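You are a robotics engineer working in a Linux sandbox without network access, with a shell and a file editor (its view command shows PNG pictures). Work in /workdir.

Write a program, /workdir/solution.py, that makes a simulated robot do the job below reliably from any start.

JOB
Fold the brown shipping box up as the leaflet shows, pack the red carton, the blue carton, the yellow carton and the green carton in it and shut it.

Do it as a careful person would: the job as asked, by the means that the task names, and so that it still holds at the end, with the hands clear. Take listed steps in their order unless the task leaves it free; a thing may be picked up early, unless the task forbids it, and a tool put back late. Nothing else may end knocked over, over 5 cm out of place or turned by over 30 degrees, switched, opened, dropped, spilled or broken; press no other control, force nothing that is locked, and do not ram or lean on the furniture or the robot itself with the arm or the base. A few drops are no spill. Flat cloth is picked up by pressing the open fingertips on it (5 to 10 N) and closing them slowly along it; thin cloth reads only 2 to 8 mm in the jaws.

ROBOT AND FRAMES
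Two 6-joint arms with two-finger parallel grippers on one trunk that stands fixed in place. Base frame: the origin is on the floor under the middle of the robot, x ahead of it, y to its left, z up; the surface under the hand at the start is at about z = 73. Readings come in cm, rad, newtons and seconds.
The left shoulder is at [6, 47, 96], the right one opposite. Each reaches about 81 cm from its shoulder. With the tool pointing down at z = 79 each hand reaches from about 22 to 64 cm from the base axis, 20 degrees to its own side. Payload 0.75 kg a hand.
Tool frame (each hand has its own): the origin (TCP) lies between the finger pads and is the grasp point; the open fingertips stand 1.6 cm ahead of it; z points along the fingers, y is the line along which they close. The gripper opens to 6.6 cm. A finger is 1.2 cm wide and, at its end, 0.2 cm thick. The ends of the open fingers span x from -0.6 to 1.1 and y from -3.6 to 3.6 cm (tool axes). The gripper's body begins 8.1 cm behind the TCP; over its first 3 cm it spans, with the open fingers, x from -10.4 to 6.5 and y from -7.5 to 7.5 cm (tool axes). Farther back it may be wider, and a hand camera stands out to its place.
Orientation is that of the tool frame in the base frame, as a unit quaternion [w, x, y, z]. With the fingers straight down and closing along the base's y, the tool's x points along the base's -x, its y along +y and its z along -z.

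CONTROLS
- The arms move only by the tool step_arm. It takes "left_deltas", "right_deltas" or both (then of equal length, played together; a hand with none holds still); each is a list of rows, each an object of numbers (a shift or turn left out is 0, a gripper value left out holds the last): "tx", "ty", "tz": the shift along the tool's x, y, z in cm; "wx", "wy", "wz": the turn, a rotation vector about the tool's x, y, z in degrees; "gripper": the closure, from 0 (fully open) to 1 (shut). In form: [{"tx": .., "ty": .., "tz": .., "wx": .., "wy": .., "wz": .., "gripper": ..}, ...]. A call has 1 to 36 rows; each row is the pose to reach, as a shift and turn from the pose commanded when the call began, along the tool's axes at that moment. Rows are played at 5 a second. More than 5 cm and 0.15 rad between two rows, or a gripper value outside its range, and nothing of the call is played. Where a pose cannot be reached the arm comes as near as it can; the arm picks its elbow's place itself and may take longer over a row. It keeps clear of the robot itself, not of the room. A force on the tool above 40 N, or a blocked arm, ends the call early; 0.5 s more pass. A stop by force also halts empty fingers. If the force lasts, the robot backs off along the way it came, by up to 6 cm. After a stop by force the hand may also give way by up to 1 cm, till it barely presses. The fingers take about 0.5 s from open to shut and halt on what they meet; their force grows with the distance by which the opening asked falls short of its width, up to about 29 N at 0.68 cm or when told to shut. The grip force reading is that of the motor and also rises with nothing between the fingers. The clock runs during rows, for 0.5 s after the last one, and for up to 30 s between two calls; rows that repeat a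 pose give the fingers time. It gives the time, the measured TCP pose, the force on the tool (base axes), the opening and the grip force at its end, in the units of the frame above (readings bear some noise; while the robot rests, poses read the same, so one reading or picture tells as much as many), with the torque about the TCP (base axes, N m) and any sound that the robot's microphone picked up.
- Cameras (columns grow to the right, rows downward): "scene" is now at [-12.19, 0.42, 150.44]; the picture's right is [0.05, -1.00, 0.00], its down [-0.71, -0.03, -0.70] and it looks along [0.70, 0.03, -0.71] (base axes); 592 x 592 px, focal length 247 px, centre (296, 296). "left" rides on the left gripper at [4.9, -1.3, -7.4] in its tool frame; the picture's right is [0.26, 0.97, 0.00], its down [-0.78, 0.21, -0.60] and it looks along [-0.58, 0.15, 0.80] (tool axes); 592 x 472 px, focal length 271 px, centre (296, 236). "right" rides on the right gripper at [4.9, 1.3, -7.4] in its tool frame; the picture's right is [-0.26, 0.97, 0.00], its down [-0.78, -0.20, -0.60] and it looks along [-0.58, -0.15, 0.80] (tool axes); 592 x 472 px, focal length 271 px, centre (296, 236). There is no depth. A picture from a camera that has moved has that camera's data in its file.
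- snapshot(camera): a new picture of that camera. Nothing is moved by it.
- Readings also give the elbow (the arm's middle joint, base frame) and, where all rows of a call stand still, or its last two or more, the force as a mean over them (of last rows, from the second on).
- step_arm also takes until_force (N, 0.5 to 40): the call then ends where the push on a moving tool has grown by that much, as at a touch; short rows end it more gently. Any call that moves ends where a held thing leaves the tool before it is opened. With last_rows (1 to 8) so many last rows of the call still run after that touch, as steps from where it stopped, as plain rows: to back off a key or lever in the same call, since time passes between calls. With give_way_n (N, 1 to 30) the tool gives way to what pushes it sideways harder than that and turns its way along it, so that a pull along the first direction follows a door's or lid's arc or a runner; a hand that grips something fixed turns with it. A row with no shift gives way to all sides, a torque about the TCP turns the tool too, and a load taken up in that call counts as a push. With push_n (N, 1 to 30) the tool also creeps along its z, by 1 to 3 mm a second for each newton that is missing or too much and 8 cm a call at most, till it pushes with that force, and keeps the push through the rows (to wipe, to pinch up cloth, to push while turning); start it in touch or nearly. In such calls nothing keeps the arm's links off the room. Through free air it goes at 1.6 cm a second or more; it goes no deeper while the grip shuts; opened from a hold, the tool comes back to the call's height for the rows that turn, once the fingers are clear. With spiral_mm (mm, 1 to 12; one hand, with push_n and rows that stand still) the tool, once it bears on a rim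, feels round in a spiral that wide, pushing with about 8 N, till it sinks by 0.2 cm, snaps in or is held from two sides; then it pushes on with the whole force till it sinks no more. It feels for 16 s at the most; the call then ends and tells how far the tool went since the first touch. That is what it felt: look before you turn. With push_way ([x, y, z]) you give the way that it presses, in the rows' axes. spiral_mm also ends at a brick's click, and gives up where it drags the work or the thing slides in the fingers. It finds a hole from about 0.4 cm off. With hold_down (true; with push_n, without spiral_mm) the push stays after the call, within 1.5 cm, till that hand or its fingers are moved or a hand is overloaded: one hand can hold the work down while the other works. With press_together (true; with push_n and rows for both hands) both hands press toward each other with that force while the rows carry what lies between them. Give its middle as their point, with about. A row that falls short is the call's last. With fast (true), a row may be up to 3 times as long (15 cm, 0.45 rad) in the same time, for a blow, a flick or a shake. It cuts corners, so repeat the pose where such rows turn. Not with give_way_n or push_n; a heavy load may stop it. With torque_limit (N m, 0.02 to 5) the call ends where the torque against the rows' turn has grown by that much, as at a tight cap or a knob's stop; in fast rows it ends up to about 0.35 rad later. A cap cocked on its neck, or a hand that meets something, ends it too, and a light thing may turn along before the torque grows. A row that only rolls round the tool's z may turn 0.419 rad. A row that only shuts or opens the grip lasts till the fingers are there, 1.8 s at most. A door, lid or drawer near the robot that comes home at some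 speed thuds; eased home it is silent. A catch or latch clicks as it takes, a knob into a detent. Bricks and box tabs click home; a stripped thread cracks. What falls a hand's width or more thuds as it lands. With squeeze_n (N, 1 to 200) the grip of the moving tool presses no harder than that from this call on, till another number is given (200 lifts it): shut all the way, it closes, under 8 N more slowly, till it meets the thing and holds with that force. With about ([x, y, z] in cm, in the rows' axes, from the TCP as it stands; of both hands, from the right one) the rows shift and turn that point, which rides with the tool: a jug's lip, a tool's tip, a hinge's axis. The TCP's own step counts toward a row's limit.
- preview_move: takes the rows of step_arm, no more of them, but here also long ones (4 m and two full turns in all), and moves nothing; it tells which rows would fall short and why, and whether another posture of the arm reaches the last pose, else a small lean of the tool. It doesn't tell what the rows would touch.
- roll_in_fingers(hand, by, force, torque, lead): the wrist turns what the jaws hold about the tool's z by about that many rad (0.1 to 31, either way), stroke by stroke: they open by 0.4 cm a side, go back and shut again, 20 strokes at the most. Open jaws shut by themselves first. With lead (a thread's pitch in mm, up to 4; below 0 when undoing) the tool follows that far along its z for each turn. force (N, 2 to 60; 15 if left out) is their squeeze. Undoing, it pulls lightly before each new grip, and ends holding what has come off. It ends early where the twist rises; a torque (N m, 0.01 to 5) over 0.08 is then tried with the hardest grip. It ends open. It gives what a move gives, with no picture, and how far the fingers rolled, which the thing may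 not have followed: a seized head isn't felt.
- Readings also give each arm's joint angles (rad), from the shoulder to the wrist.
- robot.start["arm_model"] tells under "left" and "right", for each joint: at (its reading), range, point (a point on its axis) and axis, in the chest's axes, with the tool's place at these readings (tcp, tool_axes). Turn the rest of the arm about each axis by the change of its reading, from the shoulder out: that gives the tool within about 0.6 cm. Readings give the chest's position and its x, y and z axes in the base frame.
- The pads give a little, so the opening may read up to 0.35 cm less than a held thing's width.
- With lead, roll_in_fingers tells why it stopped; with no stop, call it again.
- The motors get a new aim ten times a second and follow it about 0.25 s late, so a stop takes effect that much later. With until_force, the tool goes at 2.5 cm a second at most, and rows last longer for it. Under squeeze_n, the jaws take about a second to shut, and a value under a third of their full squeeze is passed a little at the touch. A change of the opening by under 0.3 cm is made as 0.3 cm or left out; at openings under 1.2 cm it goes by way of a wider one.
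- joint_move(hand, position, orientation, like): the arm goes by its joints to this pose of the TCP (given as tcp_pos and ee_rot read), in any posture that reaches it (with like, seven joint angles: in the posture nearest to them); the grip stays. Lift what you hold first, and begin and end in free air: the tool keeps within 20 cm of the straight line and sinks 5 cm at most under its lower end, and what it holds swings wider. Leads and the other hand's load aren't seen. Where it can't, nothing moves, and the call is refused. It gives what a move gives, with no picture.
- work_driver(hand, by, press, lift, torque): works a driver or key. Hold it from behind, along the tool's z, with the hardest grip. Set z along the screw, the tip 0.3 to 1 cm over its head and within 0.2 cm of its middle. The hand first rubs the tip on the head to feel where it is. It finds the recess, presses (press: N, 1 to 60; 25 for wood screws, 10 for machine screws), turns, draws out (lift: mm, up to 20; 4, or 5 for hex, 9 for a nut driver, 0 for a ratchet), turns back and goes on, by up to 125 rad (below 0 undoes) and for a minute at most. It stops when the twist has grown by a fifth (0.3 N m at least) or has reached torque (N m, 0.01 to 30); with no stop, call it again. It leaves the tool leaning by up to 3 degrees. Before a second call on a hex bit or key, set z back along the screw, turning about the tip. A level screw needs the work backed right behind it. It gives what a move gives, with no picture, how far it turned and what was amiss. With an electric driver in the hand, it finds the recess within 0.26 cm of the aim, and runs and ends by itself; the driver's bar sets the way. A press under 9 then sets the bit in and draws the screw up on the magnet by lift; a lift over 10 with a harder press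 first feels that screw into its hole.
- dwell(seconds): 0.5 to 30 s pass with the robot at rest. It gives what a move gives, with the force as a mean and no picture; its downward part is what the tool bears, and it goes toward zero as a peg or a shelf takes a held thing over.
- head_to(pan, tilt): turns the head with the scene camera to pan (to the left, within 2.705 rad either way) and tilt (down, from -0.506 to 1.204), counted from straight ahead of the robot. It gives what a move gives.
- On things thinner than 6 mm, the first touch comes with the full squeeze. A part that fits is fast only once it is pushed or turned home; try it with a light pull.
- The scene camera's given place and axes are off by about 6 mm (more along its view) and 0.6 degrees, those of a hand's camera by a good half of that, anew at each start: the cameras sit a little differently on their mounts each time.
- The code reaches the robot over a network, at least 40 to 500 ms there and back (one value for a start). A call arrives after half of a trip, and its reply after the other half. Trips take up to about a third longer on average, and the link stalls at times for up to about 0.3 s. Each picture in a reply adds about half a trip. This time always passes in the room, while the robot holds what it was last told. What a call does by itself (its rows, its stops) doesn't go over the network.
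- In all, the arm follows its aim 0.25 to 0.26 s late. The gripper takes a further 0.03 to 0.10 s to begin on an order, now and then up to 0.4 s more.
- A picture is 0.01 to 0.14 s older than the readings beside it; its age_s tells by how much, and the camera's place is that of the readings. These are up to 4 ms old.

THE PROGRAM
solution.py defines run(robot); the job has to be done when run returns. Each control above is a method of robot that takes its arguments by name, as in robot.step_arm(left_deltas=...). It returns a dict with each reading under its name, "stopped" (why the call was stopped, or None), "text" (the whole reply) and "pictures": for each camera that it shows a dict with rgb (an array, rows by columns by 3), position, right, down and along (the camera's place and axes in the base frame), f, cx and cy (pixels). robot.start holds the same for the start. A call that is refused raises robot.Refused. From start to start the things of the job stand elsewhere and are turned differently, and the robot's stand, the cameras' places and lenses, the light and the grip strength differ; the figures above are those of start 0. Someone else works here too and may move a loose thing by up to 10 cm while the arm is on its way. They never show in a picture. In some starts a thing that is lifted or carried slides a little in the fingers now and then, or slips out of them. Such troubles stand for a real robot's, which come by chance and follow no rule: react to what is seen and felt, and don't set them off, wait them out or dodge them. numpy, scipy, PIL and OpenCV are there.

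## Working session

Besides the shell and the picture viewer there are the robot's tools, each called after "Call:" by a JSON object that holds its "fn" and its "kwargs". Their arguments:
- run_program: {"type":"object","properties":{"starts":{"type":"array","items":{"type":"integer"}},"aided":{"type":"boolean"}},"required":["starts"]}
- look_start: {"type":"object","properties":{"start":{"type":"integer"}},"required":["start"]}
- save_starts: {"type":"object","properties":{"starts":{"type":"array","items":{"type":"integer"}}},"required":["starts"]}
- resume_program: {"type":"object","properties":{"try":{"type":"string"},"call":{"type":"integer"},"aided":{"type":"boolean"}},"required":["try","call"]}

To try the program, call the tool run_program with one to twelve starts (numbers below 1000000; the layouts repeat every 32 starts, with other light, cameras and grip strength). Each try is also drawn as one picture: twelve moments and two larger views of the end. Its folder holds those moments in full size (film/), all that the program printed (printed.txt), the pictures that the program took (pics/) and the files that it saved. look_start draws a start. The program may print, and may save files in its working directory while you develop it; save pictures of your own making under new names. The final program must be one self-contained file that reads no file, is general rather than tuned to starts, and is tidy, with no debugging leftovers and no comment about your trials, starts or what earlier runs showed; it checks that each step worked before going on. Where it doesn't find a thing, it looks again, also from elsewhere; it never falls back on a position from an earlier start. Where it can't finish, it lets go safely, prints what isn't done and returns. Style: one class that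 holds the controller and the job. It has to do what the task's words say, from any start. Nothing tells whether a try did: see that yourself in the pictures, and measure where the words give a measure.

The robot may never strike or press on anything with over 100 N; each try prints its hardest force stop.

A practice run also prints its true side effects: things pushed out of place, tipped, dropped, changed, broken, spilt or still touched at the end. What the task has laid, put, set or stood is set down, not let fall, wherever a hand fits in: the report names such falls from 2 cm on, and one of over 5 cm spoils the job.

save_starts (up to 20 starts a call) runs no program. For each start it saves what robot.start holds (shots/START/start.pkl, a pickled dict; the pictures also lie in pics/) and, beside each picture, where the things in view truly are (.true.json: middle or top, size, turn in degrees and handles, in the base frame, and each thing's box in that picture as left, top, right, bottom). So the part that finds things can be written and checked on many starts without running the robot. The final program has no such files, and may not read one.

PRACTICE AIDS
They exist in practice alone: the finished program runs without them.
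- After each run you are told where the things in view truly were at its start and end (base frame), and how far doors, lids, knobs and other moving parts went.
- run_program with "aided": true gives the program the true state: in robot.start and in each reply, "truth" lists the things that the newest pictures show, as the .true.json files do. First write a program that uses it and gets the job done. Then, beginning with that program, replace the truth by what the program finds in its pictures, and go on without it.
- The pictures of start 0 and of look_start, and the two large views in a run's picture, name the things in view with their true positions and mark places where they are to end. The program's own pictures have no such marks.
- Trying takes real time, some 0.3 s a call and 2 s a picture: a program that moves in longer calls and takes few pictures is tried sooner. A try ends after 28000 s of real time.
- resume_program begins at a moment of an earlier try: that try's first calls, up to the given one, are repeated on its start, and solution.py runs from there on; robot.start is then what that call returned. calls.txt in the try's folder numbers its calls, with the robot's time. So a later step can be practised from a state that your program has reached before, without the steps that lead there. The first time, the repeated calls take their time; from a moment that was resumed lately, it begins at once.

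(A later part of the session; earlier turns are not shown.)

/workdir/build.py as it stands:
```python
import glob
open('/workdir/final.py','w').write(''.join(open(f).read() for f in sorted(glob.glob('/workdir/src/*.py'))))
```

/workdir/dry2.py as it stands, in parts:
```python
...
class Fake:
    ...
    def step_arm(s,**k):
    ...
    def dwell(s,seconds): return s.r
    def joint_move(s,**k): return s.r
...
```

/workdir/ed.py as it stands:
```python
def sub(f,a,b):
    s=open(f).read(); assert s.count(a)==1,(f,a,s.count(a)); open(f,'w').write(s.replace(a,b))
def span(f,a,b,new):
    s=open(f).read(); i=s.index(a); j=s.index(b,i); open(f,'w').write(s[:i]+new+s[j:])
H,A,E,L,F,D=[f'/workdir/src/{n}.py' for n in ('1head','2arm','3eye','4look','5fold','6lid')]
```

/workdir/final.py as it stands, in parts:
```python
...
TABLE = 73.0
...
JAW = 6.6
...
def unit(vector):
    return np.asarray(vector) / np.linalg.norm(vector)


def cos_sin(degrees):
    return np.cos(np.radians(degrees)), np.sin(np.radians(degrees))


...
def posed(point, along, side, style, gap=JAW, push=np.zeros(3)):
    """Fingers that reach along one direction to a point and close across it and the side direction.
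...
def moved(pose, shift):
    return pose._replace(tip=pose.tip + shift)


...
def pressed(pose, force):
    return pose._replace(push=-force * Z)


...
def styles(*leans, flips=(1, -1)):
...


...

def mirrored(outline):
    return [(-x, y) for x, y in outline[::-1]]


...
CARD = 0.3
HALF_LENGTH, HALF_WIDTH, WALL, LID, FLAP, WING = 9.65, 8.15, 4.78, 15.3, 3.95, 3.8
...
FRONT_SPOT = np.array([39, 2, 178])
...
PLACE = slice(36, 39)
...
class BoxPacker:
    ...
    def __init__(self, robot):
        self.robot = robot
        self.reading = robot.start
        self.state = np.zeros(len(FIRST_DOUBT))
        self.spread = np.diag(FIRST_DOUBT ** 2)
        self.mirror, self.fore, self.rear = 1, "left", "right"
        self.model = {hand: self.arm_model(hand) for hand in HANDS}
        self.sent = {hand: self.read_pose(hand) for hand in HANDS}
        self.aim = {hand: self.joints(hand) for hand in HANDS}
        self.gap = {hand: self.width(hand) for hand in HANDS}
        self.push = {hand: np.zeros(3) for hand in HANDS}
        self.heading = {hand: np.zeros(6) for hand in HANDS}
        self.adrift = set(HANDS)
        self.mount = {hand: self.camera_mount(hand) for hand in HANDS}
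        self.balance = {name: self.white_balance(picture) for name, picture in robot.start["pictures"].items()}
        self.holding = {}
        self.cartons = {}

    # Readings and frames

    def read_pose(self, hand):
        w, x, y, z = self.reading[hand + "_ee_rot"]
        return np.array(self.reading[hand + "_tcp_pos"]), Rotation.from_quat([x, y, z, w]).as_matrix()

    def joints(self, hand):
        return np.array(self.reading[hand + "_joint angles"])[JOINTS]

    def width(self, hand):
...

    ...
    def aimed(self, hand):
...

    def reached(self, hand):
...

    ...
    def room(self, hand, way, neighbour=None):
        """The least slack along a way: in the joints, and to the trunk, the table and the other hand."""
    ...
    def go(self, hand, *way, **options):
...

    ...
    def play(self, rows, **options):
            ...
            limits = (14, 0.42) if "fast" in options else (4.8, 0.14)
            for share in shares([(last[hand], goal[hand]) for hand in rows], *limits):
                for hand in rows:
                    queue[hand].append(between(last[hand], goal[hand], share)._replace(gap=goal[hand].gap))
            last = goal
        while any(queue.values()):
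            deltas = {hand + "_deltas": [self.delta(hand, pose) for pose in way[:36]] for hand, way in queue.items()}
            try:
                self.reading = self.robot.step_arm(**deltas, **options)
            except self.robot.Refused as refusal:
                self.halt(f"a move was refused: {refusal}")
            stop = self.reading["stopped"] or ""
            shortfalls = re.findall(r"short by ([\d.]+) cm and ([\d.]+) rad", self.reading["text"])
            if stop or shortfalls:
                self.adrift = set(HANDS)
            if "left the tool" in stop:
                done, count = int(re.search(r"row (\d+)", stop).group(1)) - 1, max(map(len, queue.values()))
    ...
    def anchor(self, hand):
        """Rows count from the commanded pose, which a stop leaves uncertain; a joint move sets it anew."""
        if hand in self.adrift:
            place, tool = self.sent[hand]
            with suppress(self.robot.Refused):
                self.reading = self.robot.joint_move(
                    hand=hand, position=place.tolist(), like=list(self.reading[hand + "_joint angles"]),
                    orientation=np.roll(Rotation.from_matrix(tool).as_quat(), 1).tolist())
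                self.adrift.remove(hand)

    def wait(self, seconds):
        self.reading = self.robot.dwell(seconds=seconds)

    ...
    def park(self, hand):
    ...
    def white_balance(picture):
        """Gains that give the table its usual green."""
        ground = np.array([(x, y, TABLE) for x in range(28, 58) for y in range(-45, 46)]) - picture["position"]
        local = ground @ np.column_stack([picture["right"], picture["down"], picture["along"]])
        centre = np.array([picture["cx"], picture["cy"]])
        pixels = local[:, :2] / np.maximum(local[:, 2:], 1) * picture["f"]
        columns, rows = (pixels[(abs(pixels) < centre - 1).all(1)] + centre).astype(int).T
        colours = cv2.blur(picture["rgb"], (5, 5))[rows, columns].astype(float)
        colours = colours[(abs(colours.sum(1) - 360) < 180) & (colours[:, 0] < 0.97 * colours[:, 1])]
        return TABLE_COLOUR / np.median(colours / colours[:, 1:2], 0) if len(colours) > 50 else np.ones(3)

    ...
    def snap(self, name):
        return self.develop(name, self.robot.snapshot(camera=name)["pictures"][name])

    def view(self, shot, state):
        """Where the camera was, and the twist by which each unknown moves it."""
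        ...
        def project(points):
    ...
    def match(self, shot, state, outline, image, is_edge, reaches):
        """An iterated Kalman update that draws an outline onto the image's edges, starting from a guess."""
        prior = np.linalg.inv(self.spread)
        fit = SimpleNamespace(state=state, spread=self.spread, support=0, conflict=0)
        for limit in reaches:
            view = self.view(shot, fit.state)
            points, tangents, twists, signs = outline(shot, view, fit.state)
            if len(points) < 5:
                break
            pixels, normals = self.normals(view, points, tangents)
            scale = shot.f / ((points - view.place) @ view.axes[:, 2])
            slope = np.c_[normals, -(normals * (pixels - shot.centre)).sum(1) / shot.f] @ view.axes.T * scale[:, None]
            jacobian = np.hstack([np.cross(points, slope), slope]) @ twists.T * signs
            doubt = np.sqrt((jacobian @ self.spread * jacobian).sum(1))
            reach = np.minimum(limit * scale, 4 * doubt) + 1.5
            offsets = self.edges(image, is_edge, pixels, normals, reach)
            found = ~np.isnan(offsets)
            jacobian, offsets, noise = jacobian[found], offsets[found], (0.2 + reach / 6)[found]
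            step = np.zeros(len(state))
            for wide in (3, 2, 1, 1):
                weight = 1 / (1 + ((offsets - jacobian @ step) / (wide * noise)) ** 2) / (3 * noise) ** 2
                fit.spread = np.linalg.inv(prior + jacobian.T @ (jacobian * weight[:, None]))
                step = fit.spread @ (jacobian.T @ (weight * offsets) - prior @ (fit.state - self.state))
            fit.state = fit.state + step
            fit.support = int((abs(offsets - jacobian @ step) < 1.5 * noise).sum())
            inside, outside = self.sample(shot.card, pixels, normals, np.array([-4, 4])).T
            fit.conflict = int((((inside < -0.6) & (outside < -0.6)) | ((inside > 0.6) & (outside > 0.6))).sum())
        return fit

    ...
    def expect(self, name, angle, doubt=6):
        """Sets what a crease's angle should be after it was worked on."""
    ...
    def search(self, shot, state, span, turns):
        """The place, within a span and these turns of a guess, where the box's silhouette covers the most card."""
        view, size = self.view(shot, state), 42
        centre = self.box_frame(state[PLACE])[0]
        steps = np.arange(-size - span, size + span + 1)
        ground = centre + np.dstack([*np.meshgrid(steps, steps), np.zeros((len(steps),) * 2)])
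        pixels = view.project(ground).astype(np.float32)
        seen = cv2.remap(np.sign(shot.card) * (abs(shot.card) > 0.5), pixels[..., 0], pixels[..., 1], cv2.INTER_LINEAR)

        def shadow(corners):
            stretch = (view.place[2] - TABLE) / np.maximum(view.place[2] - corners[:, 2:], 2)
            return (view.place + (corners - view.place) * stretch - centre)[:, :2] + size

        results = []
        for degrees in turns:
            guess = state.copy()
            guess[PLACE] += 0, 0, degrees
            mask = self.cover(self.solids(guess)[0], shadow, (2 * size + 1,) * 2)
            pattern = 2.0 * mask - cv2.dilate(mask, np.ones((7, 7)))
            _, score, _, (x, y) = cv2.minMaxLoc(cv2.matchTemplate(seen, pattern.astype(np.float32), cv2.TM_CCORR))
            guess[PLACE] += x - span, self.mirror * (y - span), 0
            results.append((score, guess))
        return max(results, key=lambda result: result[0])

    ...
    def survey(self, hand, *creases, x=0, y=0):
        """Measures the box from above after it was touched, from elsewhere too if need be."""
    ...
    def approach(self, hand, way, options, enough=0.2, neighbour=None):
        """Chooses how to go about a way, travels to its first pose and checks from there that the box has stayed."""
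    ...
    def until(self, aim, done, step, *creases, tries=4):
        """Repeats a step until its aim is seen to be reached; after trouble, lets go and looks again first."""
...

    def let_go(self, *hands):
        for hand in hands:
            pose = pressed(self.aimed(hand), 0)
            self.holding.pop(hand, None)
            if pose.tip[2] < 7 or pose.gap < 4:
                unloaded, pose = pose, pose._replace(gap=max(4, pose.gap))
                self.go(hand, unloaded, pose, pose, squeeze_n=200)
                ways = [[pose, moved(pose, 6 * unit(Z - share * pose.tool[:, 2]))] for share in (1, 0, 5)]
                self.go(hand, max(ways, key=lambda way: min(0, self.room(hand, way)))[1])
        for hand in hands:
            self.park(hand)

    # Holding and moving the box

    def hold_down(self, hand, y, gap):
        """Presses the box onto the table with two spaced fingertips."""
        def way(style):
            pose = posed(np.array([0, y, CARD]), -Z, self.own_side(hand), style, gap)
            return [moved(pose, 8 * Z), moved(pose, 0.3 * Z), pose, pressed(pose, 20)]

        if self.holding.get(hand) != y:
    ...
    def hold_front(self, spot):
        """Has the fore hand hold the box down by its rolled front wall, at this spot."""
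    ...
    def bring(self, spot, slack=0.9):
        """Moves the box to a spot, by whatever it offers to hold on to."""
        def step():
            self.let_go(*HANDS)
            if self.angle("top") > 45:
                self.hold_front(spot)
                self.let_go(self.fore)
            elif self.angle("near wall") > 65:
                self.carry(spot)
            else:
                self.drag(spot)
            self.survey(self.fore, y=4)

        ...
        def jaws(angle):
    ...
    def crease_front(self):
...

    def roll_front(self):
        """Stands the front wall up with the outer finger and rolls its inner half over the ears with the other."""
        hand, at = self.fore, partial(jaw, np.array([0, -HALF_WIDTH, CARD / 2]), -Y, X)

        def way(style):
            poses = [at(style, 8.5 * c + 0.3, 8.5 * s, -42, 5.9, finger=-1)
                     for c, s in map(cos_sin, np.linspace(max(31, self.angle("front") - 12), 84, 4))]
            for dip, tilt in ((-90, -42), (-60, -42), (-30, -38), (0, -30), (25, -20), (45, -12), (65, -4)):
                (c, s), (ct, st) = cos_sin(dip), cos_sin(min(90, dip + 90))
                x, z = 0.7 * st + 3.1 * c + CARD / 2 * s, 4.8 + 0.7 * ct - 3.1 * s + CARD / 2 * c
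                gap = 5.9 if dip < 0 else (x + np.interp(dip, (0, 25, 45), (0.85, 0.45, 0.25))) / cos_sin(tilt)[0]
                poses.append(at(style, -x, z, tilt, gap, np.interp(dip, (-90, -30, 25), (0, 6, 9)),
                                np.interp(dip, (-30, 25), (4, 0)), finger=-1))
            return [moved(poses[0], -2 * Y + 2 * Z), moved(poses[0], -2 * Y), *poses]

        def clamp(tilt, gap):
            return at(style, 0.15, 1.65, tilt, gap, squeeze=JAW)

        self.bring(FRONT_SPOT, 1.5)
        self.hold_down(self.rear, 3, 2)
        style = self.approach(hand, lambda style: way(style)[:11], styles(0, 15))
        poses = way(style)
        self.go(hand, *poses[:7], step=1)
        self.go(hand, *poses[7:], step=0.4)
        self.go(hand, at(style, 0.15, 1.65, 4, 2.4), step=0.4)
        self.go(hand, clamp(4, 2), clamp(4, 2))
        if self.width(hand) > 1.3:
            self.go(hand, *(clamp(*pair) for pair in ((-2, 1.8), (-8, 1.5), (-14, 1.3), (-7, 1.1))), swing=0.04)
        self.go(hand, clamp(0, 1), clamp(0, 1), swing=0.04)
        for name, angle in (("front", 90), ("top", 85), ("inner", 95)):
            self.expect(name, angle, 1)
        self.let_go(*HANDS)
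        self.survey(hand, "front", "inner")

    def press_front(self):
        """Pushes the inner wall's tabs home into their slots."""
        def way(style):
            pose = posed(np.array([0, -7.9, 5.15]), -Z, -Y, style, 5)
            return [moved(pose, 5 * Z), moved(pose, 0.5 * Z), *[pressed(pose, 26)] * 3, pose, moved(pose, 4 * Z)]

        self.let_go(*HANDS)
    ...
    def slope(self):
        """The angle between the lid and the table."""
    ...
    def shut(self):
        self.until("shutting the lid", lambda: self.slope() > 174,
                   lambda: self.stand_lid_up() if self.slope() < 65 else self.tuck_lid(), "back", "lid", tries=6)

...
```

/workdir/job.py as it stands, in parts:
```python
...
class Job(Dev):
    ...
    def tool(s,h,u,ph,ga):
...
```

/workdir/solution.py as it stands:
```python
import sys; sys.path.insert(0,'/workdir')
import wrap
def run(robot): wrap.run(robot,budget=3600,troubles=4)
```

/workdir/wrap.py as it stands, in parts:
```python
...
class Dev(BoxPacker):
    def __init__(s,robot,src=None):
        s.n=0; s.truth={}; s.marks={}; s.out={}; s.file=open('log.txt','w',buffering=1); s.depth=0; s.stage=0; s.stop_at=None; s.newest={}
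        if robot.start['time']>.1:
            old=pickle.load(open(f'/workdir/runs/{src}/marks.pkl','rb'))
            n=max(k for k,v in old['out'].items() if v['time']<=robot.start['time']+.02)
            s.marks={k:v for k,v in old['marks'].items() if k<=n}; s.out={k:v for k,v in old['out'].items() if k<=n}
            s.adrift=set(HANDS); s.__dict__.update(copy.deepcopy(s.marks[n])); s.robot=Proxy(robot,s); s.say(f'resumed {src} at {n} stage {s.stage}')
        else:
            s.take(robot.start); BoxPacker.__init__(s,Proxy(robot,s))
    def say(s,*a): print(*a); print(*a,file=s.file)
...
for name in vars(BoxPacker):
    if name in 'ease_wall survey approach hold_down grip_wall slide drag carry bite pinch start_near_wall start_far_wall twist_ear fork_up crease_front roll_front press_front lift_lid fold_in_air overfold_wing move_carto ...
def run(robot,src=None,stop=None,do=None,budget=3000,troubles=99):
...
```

```bash
cd /workdir && cat > e1.py <<'E'
from ed import *
# one gate for all calls, which counts clicks
sub(H,'''        self.cartons = {}

    # Readings and frames
''','''        self.cartons = {}
        self.clicks = 0

    # Readings and frames

    def ask(self, control, **arguments):
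        """Calls one of the robot's controls, and counts the clicks that it heard."""
        reply = getattr(self.robot, control)(**arguments)
        self.clicks += sum(line.count("click") for line in re.findall(r"heard:.*", reply["text"]))
        return reply
''')
sub(A,'self.robot.step_arm(**deltas, **options)','self.ask("step_arm", **deltas, **options)')
sub(A,'''self.robot.joint_move(
                    hand=hand,''','''self.ask(
                    "joint_move", hand=hand,''')
sub(A,'self.robot.dwell(seconds=seconds)','self.ask("dwell", seconds=seconds)')
sub(E,'self.robot.snapshot(camera=name)','self.ask("snapshot", camera=name)')
# background beyond the table
sub(E,'''            fit.conflict = int((((inside < -0.6) & (outside < -0.6)) | ((inside > 0.6) & (outside > 0.6))).sum())
''','''            too_little, too_much = np.maximum(inside, outside) < -0.6, np.minimum(inside, outside) > 0.6
            fit.conflict = int((too_little | too_much & is_over_table(ground(view.place, points))).sum())
''')
sub(E,'''            stretch = (view.place[2] - TABLE) / np.maximum(view.place[2] - corners[:, 2:], 2)
            return (view.place + (corners - view.place) * stretch - centre)[:, :2] + size
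''','''            return (ground(view.place, corners) - centre)[:, :2] + size
''')
sub(H,'''def mirrored(outline):''','''def ground(eye, points):
    """Where the lines of sight through these points meet the table's plane."""
    return eye + (points - eye) * (eye[2] - TABLE) / np.maximum(eye[2] - points[:, 2:], 1)


def is_over_table(points):
    return (abs(points[:, :2] - [46, 0]) < [26, 56]).all(1)


def mirrored(outline):''')
sub(E,'''        ground = np.array([(x, y, TABLE) for x in range(28, 58) for y in range(-45, 46)]) - picture["position"]
        local = ground @''','''        table = np.array([(x, y, TABLE) for x in range(28, 58) for y in range(-45, 46)]) - picture["position"]
        local = table @''')
sub(E,'''        ground = centre + np.dstack([*np.meshgrid(steps, steps), np.zeros((len(steps),) * 2)])
        pixels = view.project(ground).astype(np.float32)''','''        grid = centre + np.dstack([*np.meshgrid(steps, steps), np.zeros((len(steps),) * 2)])
        pixels = view.project(grid).astype(np.float32)''')
# letting go
span(F,'    def let_go(self, *hands):','    # Holding and moving','''    def release(self, hand):
        """Takes the load off a hand, opens it and draws it back."""
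        pose = pressed(self.aimed(hand), 0)
        self.holding.pop(hand, None)
        if pose.tip[2] < 7 or pose.gap < 4:
            unloaded, pose = pose, pose._replace(gap=max(4, pose.gap))
            self.go(hand, unloaded, pose, pose, squeeze_n=200)
            ways = [[pose, moved(pose, 6 * unit(Z - share * pose.tool[:, 2]))] for share in (1, 0, 5)]
            self.go(hand, max(ways, key=lambda way: min(0, self.room(hand, way)))[1])

    def let_go(self, *hands):
        for hand in hands:
            self.release(hand)
        for hand in hands:
            self.park(hand)

''')
s=open(F).read(); i=s.index('    def roll_front(self):')
open(F,'w').write(s[:i]+'''    def roll_front(self):
        """Stands the front wall up and rolls its inner half over the ears between the jaws.

        The inner finger raises a wall that is still straight, the outer one a wall that has sprung open again.
        """
        hand, at = self.fore, partial(jaw, np.array([0, -HALF_WIDTH, CARD / 2]), -Y, X)

        def rolling(style, dip, tilt):
            (c, s), (ct, st) = cos_sin(dip), cos_sin(min(90, dip + 90))
            x, z = 0.7 * st + 3.1 * c + CARD / 2 * s, 4.8 + 0.7 * ct - 3.1 * s + CARD / 2 * c
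            gap = 5.9 if dip < 0 else (x + np.interp(dip, (0, 25, 45), (0.85, 0.45, 0.25))) / cos_sin(tilt)[0]
            return at(style, -x, z, tilt, gap, np.interp(dip, (-90, -30, 25), (0, 6, 9)),
                      np.interp(dip, (-30, 25), (4, 0)), finger=-1)

        def way(style):
            stations = (-90, -42), (-60, -42), (-30, -38), (0, -30), (25, -20), (45, -12), (65, -4)
            angles = [cos_sin(angle) for angle in np.linspace(max(31, self.angle("front") - 12), 84, 4)]
            if self.angle("inner") < 30:
                poses = [at(style, 8.5 * c + 0.3, 8.5 * s, -42, 5.9, finger=-1) for c, s in angles]
            else:
                poses, stations = [at(style, 3.4 * c - 0.1, 3.4 * s, -42, JAW) for c, s in angles], stations[4:]
            return [moved(poses[0], -2 * Y + 2 * Z), moved(poses[0], -2 * Y), *poses,
                    *(rolling(style, *station) for station in stations)]

        def clamp(tilt, gap):
            return at(style, 0.15, 1.65, tilt, gap, squeeze=JAW)

        self.bring(FRONT_SPOT, 1.5)
        self.hold_down(self.rear, 3, 2)
        style = self.approach(hand, lambda style: way(style)[:-2], styles(0, 15))
        poses = way(style)
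        self.go(hand, *poses[:6], step=1)
        self.expect_front(52, 51, 63)
        self.go(hand, *poses[6:], at(style, 0.15, 1.65, 4, 2.4), step=0.4)
        self.go(hand, clamp(4, 2), clamp(4, 2))
        if self.width(hand) > 1.3:
            self.go(hand, *(clamp(*pair) for pair in ((-2, 1.8), (-8, 1.5), (-14, 1.3), (-7, 1.1))), swing=0.04)
        self.go(hand, clamp(0, 1), clamp(0, 1), swing=0.04)
        if self.width(hand) < 0.55:
            self.expect_front(50, 0, 0)
            raise RuntimeError("the inner wall is not between the jaws")
        self.expect_front(90, 80, 100)
        self.let_go(self.rear)

    def expect_front(self, *angles):
        for name, angle in zip(("front", "top", "inner"), angles):
            self.expect(name, angle, 1)

    def seat_tabs(self):
        """Slides the jaws down the rolled wall, which draws its tabs into the slots so that it stays rolled."""
        grip = pressed(self.aimed(self.fore), 0)
        self.go(self.fore, grip._replace(gap=1.6))
        self.go(self.fore, grip)
        self.go(self.fore, grip, grip, *[pressed(moved(grip, -0.9 * Z), 16)] * 3, step=0.5, squeeze_n=12)
        self.release(self.fore)

    def press_front(self):
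        """Pushes the inner wall's tabs home."""
        def way(style):
            pose = posed(np.array([0, -7.9, 5.15]), -Z, -Y, style, 5)
            return [moved(pose, 5 * Z), moved(pose, 0.5 * Z), *[pressed(pose, 26)] * 3, pose, moved(pose, 4 * Z)]

        self.go(self.fore, *way(self.approach(self.fore, way, styles(0, 15))), step=0.8)
        self.expect_front(90, 88, 92)

    def close_front(self):
        def step():
            if self.angle("front") < 30:
                return self.crease_front()
            if self.angle("front") > 80:
                self.hold_front(self.state[PLACE].copy())
            else:
                if self.angle("top") > 60:
                    self.expect_front(self.angle("front"), 51, 63)
                self.roll_front()
            self.seat_tabs()
            self.press_front()
            self.survey(self.fore, "front")

        self.clicks = 0
        self.until("rolling the front wall", lambda: self.angle("front") > 82 and self.clicks, step, "front", tries=7)
''')
sub(F,'if self.angle("top") > 45:','if self.angle("top") > 60:')
sub(D,'self.slope() < 65','self.slope() < 52')
E
python3 e1.py && sed -i "s/press_front lift_lid/seat_tabs press_front lift_lid/; s/s.adrift=set(HANDS); /s.adrift=set(HANDS); s.clicks=0; /" wrap.py && cat > exp1.py <<'E'
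import wrap,numpy as np
from final import *
def fine(d,tag=''):
    g=d.tangle; r=np.radians; f,tp,i=g('front'),g('top'),g('inner')
    y=-8.15-4.8*np.cos(r(f))-.7*np.cos(r(f+tp))-4.9*np.cos(r(f+tp+i)); z=.15+4.8*np.sin(r(f))+.7*np.sin(r(f+tp))+4.9*np.sin(r(f+tp+i))
    p=d.reached(d.fore)
    d.say(d.n,tag,f,tp,i,f'tab y {y:.3f} z {z:.3f} tip {p.tip} w{p.gap:.2f}/{d.reading[d.fore+"_finger_force"]:.0f} F{d.reading[d.fore+"_contact_force"]} clicks {d.clicks}')
def watch(d):
    old=d.after
    def after(name,k,r):
        old(name,k,r)
        if name=='step_arm': o=d.reading; d.reading=r; fine(d); d.reading=o
    d.after=after
def seat(d):
    watch(d); d.expect_front(90,80,100); d.let_go(d.rear); d.seat_tabs(); d.press_front(); d.survey(d.fore,'front')
E
python3 build.py; printf "import sys; sys.path.insert(0,'/workdir')\nimport wrap,exp1\ndef run(robot): wrap.run(robot,src='081_start0',do=exp1.seat)\n" > solution.py; python3 -c "import wrap,exp1"; sed -n 395,402p runs/081_start0/calls.txt | cut -c1-150
```

```text
395 1007.0 s step_arm
396 1008.7 s step_arm
397 1012.1 s step_arm
398 1014.0 s step_arm
399 1015.7 s step_arm
400 1017.2 s step_arm
401 1019.4 s step_arm
402 1020.8 s step_arm
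Traceback (most recent call last):
  File "/workdir/e1.py", line 3, in <module>
    sub(H,'''        self.cartons = {}
    ~~~^^^^^^^^^^^^^^^^^^^^^^^^^^^^^^^
    
    
    ...<10 lines>...
            return reply
            ^^^^^^^^^^^^
    ''')
    ^^^^
  File "/workdir/ed.py", line 2, in sub
    s=open(f).read(); assert s.count(a)==1,(f,a,s.count(a)); open(f,'w').write(s.replace(a,b))
                             ^^^^^^^^^^^^^
AssertionError: ('/workdir/src/1head.py', '        self.cartons = {}\n\n    # Readings and frames\n', 0)
Traceback (most recent call last):
  File "<string>", line 1, in <module>
    import wrap,exp1
ModuleNotFoundError: No module named 'exp1'
```

```bash
cd /workdir && python3 - <<'E'
s=open('e1.py').read()
s=s.replace("""sub(H,'''        self.cartons = {}

    # Readings and frames
''','''        self.cartons = {}
        self.clicks = 0

    # Readings and frames
""","""sub(H,'        self.cartons = {}\\n','        self.cartons = {}\\n        self.clicks = 0\\n')
sub(A if 'Readings and frames' in open(A).read() else H,'''    # Readings and frames
''','''    # Readings and frames
""")
open('e1.py','w').write(s)
E
cp -r src src_bak9 && python3 e1.py && sed -i "s/press_front lift_lid/seat_tabs press_front lift_lid/; s/s.adrift=set(HANDS); /s.adrift=set(HANDS); s.clicks=0; /" wrap.py; cat > exp1.py <<'E'
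import wrap,numpy as np
from final import *
def fine(d,tag=''):
    g=d.tangle; r=np.radians; f,tp,i=g('front'),g('top'),g('inner')
    y=-8.15-4.8*np.cos(r(f))-.7*np.cos(r(f+tp))-4.9*np.cos(r(f+tp+i)); z=.15+4.8*np.sin(r(f))+.7*np.sin(r(f+tp))+4.9*np.sin(r(f+tp+i))
    p=d.reached(d.fore)
    d.say(d.n,tag,f,tp,i,f'tab y {y:.3f} z {z:.3f} tip {p.tip} w{p.gap:.2f}/{d.reading[d.fore+"_finger_force"]:.0f} F{d.reading[d.fore+"_contact_force"]} clicks {d.clicks}')
def watch(d):
    old=d.after
    def after(name,k,r):
        old(name,k,r)
        if name=='step_arm': o=d.reading; d.reading=r; fine(d); d.reading=o
    d.after=after
def seat(d):
    watch(d); d.expect_front(90,80,100); d.let_go(d.rear); d.seat_tabs(); d.press_front(); d.survey(d.fore,'front')
E
python3 build.py; printf "import sys; sys.path.insert(0,'/workdir')\nimport wrap,exp1\ndef run(robot): wrap.run(robot,src='081_start0',do=exp1.seat)\n" > solution.py; python3 -c "import wrap,exp1"
```

```text
(no output)
```

Call:
{"fn": "resume_program", "kwargs": {"try": "081_start0", "call": 398, "aided": true}}

```text
start 0: the program ran to its end; ended at 1046 s after 15 calls; force stops 0; side effects: none; picture: runs/082_start0/film.png
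truly, at the start (base frame, cm): brown shipping box middle [43.1, 3.1, 73.1], turned 161.0 degrees; red carton middle [51.0, 33.5, 74.2], turned -124.0 degrees; brown shipping box inside top [43.1, 3.0, 73.3], turned 161.0 degrees; blue carton middle [40.9, 43.4, 74.2], turned 110.0 degrees; yellow carton middle [37.6, -35.3, 73.9], turned 110.0 degrees; green carton middle [61.9, -40.6, 74.1], turned -74.0 degrees; brown shipping box lid middle [36.3, -16.4, 73.1], turned to 0.0 degrees (shut 90.0, open 0.0); brown shipping box back wall middle [39.6, -6.9, 73.1], turned to -0.0 degrees (shut 90.0, open 0.0); brown shipping box left lid wing middle [46.6, -20.3, 73.1], turned to 0.0 degrees (shut 90.0, open 0.0); brown shipping box right front ear middle [35.3, 17.2, 73.1], turned to -0.0 degrees (shut 90.0, open 0.0); brown shipping box lid flap middle [33.1, -25.4, 73.1], turned to 0.0 degrees (shut 90.0, open 0.0); brown shipping box left back ear middle [51.0, -10.8, 73.1], turned to 0.0 degrees (shut 90.0, open 0.0); brown shipping box right lid wing middle [25.8, -13.0, 73.1], turned to 0.0 degrees (shut 90.0, open 0.0); brown shipping box wall top middle [47.5, 15.7, 73.1], turned to -0.0 degrees (shut 90.0, open 0.0); brown shipping box front wall middle [46.6, 13.1, 73.1], turned to -0.0 degrees (shut 90.0, open 0.0); brown shipping box inner wall middle [48.4, 18.2, 73.1], turned to -0.0 degrees (shut 90.0, open 0.0)
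truly, at the end (base frame, cm): brown shipping box middle [40.0, 1.3, 73.2], turned 176.0 degrees; red carton middle [51.0, 33.5, 74.2], turned -124.0 degrees; brown shipping box inside top [40.0, 1.2, 73.3], turned 176.0 degrees; blue carton middle [40.9, 43.4, 74.2], turned 110.0 degrees; yellow carton middle [36.2, -44.8, 73.9], turned 109.0 degrees; green carton middle [52.2, -47.1, 74.1], turned -70.0 degrees; brown shipping box lid flap middle [38.0, -28.8, 73.2], turned to 0.2 degrees (shut 90.0, open 0.0); brown shipping box wall top middle [40.5, 9.2, 78.0], turned to 85.5 degrees (shut 90.0, open 0.0); brown shipping box right side middle [30.3, 2.0, 75.6], turned to 89.0 degrees (shut 90.0, open 0.0); brown shipping box inner wall middle [40.5, 8.8, 75.6], turned to 93.6 degrees (shut 90.0, open 0.0); brown shipping box right lid wing middle [27.6, -18.8, 73.2], turned to 0.3 degrees (shut 90.0, open 0.0); brown shipping box front wall middle [40.5, 9.5, 75.6], turned to 89.4 degrees (shut 90.0, open 0.0); brown shipping box right back ear middle [32.5, -6.1, 75.6], turned to 88.2 degrees (shut 90.0, open 0.0); brown shipping box right front ear middle [33.8, 9.6, 75.6], turned to 89.6 degrees (shut 90.0, open 0.0); brown shipping box lid middle [38.6, -19.2, 73.1], turned to 0.0 degrees (shut 90.0, open 0.0); brown shipping box left back ear middle [46.5, -7.0, 75.6], turned to 87.7 degrees (shut 90.0, open 0.0)
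truly, parts that move: brown shipping box lid turns from 90 (shut) to 0 (open) degrees: 0 at the start, -0.2 to 0.3 on the way, 0 at the end; brown shipping box back wall turns from 90 (shut) to 0 (open) degrees: -0 at the start, -0.9 to 7.3 on the way, -0.1 at the end; brown shipping box left lid wing turns from 90 (shut) to 0 (open) degrees: 0 at the start, 0 to 1.4 on the way, 1.1 at the end; brown shipping box right front ear turns from 90 (shut) to 0 (open) degrees: -0 at the start, -27.6 to 153.5 on the way, 89.6 at the end; brown shipping box lid flap turns from 90 (shut) to 0 (open) degrees: 0 at the start, 0 to 0.3 on the way, 0.2 at the end; brown shipping box left back ear turns from 90 (shut) to 0 (open) degrees: 0 at the start, -26 to 151.8 on the way, 87.7 at the end; brown shipping box right lid wing turns from 90 (shut) to 0 (open) degrees: 0 at the start, 0 to 0.4 on the way, 0.3 at the end; brown shipping box wall top turns from 90 (shut) to 0 (open) degrees: -0 at the start, -0 to 97.4 on the way, 85.5 at the end
resumed 081_start0 at 398 stage 4
399  89.9 71.5 108.6 tab y -7.495 z 0.273 tip [ 0.19 -7.64  1.94] w0.84/25 F[-5.3, 5.7, 4.5] clicks 0
400  89.9 71.5 108.6 tab y -7.495 z 0.273 tip [ 0.14 -7.59  1.99] w0.84/25 F[-4.9, 4.4, 3.3] clicks 0
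401  89.9 71.5 108.6 tab y -7.495 z 0.273 tip [ 0.17 -7.62  1.89] w0.84/25 F[-4.0, 2.9, 3.4] clicks 0
402  89.9 71.6 108.6 tab y -7.503 z 0.272 tip [ 0.11 -7.56  1.94] w0.84/25 F[-3.3, 2.8, 3.7] clicks 0
403  89.7 72.8 106.0 tab y -7.379 z 0.262 tip [ 0.13 -7.58  1.89] w1.65/0 F[-2.9, 3.2, 1.8] clicks 0
404  89.8 73.9 106.4 tab y -7.503 z 0.246 tip [-0.03 -7.57  1.94] w0.84/28 F[0.8, -1.1, 3.3] clicks 0
405  89.9 80.8 99.7 tab y -7.502 z 0.163 tip [-0.06 -7.62  0.92] w0.92/11 F[-1.7, 0.7, 15.7] clicks 0
406  89.5 80.0 99.0 tab y -7.375 z 0.179 tip [ 0.02 -7.7   0.87] w3.94/0 F[-4.8, 4.8, 1.3] clicks 2
407  89.5 80.0 99.0 tab y -7.375 z 0.179 tip [ 0.14 -7.83  6.89] w3.94/0 F[0.2, -0.7, -2.7] clicks 2
408  89.5 80.0 99.0 tab y -7.375 z 0.179 tip [ 0.2  -7.88  7.88] w3.94/0 F[0.1, 0.5, -2.7] clicks 2
409  89.5 80.0 99.0 tab y -7.375 z 0.179 tip [-0.06 -7.95 10.08] w4.94/0 F[1.4, -2.9, -2.9] clicks 2
411  89.4 85.5 93.6 tab y -7.375 z 0.114 tip [ 0.05 -7.85  9.07] w4.94/0 F[-0.1, 0.2, -3.6] clicks 2
412  89.4 85.5 93.6 tab y -7.375 z 0.114 tip [ 1.    0.3  24.49] w6.59/0 F[-4.1, 7.3, -2.5] clicks 2
end 413 real 57 cpu 3 {'step_arm': array([13.  , 53.63]), 'snapshot': array([2.  , 2.62])} | [ 40.    1.3 176. ] t0 fr=89 top=86 in=94 nW=89 nfe=90 nbe=88 fW=89? ffe=90? fbe=88 | err [-0.4   0.46  0.08] fr=93/89 nfe=87/90 ffe=103/90
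```

```bash
cd /workdir && cat solution.py; for s in 25 12; do echo == $s; grep -hE "@@|==|TROUBLE|!!" runs/081_start$s/log.txt | cut -c1-150 | head -40; done
```

```text
import sys; sys.path.insert(0,'/workdir')
import wrap,exp1
def run(robot): wrap.run(robot,src='081_start0',do=exp1.seat)
== 25
== 0 finding the box t=0 real 0 | [ 33.3 -10.3 193. ] t0 
== 33 making room t=95 real 108 | [ 33.3 -10.3 193. ] t0 
@@ 40 moving the blue carton aside | err [-0.18  0.31  0.61] 
== 55 raising the side walls t=133 real 157 | [ 33.3 -10.3 193. ] t0 
@@ 55 raising the near wall | err [-0.18  0.31  0.61] 
 @@ 55 moving the box | err [-0.18  0.31  0.61] 
 @@ 72 moving the box | err [-0.22  0.2  -0.46] 
 @@ 90 moving the box | err [-0.34  0.24 -0.34] 
    !! 124 stopped in row 5 (left hand): the held thing left the tool; the commanded pose is now the measured one []
@@ 133 raising the near wall | err [-0.52  0.17  0.26] 
@@ 146 raising the near wall | err [-0.48  0.24  0.16] 
@@ 156 raising the near wall | err [-0.36  0.15  0.38] 
@@ 156 moving the box | err [-0.36  0.15  0.38] 
@@ 177 raising the near wall | err [-0.29  0.23  0.25] 
@@ 187 raising the far wall | err [-0.35  0.17 -0.27] nfe=-1/-10
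 @@ 187 moving the box | err [-0.35  0.17 -0.27] nfe=-1/-10
@@ 216 raising the far wall | err [-0.42  0.18  0.62] fW=18/21
@@ 230 raising the far wall | err [-0.43  0.16  0.95] fW=26/31
@@ 244 raising the far wall | err [-0.4   0.12  0.29] 
@@ 244 moving the box | err [-0.4   0.12  0.29] 
@@ 267 raising the far wall | err [-0.26  0.25  0.57] 
@@ 278 raising the far wall | err [-0.36  0.19  0.78] 
== 289 folding the ears in t=690 real 921 | [ 37.4   5.9 181. ] t0 nW=85 nfe=-10 nbe=-10 fW=87 ffe=-11 fbe=-11
@@ 289 folding the near front ear | err [-0.54  0.23 -0.03] 
 @@ 289 moving the box | err [-0.54  0.23 -0.03] 
@@ 315 folding the far front ear | err [-0.3   0.14  0.03] nfe=86/90
@@ 326 folding the near back ear | err [-0.41  0.21  0.76] nfe=86/90 ffe=86/90
 @@ 326 moving the box | err [-0.41  0.21  0.76] nfe=86/90 ffe=86/90
@@ 356 folding the far back ear | err [-0.29  0.33  0.45] nfe=87/90 nbe=85/90 ffe=86/90
== 367 rolling the front wall t=893 real 1224 | [ 38.1   0.6 177. ] t0 nW=86 nfe=90 nbe=90 fW=87 ffe=90 fbe=89
@@ 367 rolling the front wall | err [-0.31  0.34  0.74] nbe=86/90 ffe=87/90 fbe=85/89
 @@ 367 moving the box | err [-0.31  0.34  0.74] nbe=86/90 ffe=87/90 fbe=85/89
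@@ 402 rolling the front wall | err [-0.39  0.28  0.2 ] nbe=84/90 ffe=87/90 fbe=85/89
@@ 424 rolling the front wall | err [-0.33  0.14  0.41] top=85/51 in=95/63 nbe=84/88
   !! 433 stopped in row 19 (left hand): the force on the tool passed its limit at 40 N (the readings are from after the stop); the commanded pose is 
TROUBLE stopped in row 19 (left hand): the force on the tool passed its limit at 40 N (the readings are from after the stop); the commanded pose is no
TROUBLE stopped in row 19 (left hand): the force on the tool passed its limit at 40 N (the readings are from after the stop); the commanded pose is no
@@ 446 rolling the front wall | err [-0.38  0.13 -0.53] top=85/50 in=95/61 nbe=83/88 ffe=87/90
   !! 454 stopped in row 17 (left hand): the force on the tool passed its limit at 40 N (the readings are from after the stop); the commanded pose is 
TROUBLE stopped in row 17 (left hand): the force on the tool passed its limit at 40 N (the readings are from after the stop); the commanded pose is no
== 12
== 0 finding the box t=0 real 0 | [ 43.4  12.7 345. ] t0 
== 33 making room t=85 real 103 | [ 43.4 -12.7 195. ] t0 
@@ 43 moving the yellow carton aside | err [-0.52  0.18 -0.42] 
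@@ 58 moving the green carton aside | err [-0.52  0.18 -0.42] 
== 73 raising the side walls t=156 real 199 | [ 43.4 -12.7 195. ] t0 
@@ 73 raising the near wall | err [-0.52  0.18 -0.42] 
 @@ 73 moving the box | err [-0.52  0.18 -0.42] 
 @@ 90 moving the box | err [-0.41  0.12  0.2 ] 
 @@ 108 moving the box | err [-0.5   0.17 -0.51] 
@@ 148 raising the near wall | err [-0.47 -0.01  0.1 ] 
@@ 161 raising the near wall | err [-0.23 -0.04 -0.15] 
@@ 161 moving the box | err [-0.23 -0.04 -0.15] 
@@ 191 raising the near wall | err [-0.32 -0.    0.74] 
@@ 201 raising the near wall | err [-0.25  0.01 -0.01] nfe=0/-7 nbe=-4/-7
@@ 211 raising the far wall | err [-0.33 -0.07  0.59] nfe=-1/-12 nbe=-8/-12
 @@ 211 moving the box | err [-0.33 -0.07  0.59] nfe=-1/-12 nbe=-8/-12
@@ 240 raising the far wall | err [-0.21  0.    0.34] 
@@ 254 raising the far wall | err [-0.31 -0.06  0.21] 
@@ 268 raising the far wall | err [-0.3   0.12 -0.27] 
@@ 268 moving the box | err [-0.3   0.12 -0.27] 
   !! 287 stopped in row 11 (right hand): the held thing left the tool; the commanded pose is now the measured one []
@@ 293 raising the far wall | err [-0.08  0.09  0.06] 
@@ 305 raising the far wall | err [-0.28 -0.11  0.39] 
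== 316 folding the ears in t=725 real 979 | [ 37.    5.9 181. ] t0 nW=85 nfe=-12 nbe=-12 fW=87 ffe=-12 fbe=-13
@@ 316 folding the near front ear | err [-0.16 -0.1   0.27] 
 @@ 316 moving the box | err [-0.16 -0.1   0.27] 
@@ 343 folding the far front ear | err [-0.15 -0.03  0.06] nfe=86/90
@@ 354 folding the near back ear | err [-0.16  0.01 -0.27] nfe=87/90 ffe=87/90
 @@ 354 moving the box | err [-0.16  0.01 -0.27] nfe=87/90 ffe=87/90
@@ 384 folding the far back ear | err [-0.31 -0.08  0.19] nbe=86/90 ffe=87/90
== 395 rolling the front wall t=926 real 1277 | [ 38.2   0.9 177. ] t0 nW=87 nfe=90 nbe=90 fW=87 ffe=90 fbe=89
@@ 395 rolling the front wall | err [-0.16 -0.05  0.47] nbe=86/90 fbe=85/89
 @@ 395 moving the box | err [-0.16 -0.05  0.47] nbe=86/90 fbe=85/89
@@ 430 rolling the front wall | err [-0.17 -0.04  0.34] nbe=85/90 fbe=84/89
== 459 folding the wings and the flap t=1060 real 1458 | [ 39.9   1.9 177. ] t0 fr=90 top=70 in=108 nW=88 nfe=90 nbe=88 fW=88 ffe=90? fbe=88
@@ 459 folding the far wing | err [-0.29 -0.06 -0.49] top=90/70 in=90/108 nbe=84/88 fbe=85/88
@@ 491 folding the near wing | err [-0.59 -0.39  0.17] top=90/74 in=90/106 bk=37/34 lid=-4/-1 nW=86/89 nbe=83/89 fbe=84/89 fwg=66/60
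@@ 504 folding the flap | err [-0.6  -0.39 -0.35] top=90/76 in=90/105 nbe=83/89 nwg=67/64 fbe=84/89
@@ 517 bending the near wing in | err [-0.55 -0.35 -0.06] top=90/76 in=90/104 bk=20/14 lid=-7/-0 flap=69/65 nbe=83/89 fbe=84/89
@@ 531 bending the far wing in | err [-0.44 -0.32  0.42] top=90/77 in=90/104 flap=68/65 nbe=82/89 fbe=83/89
```

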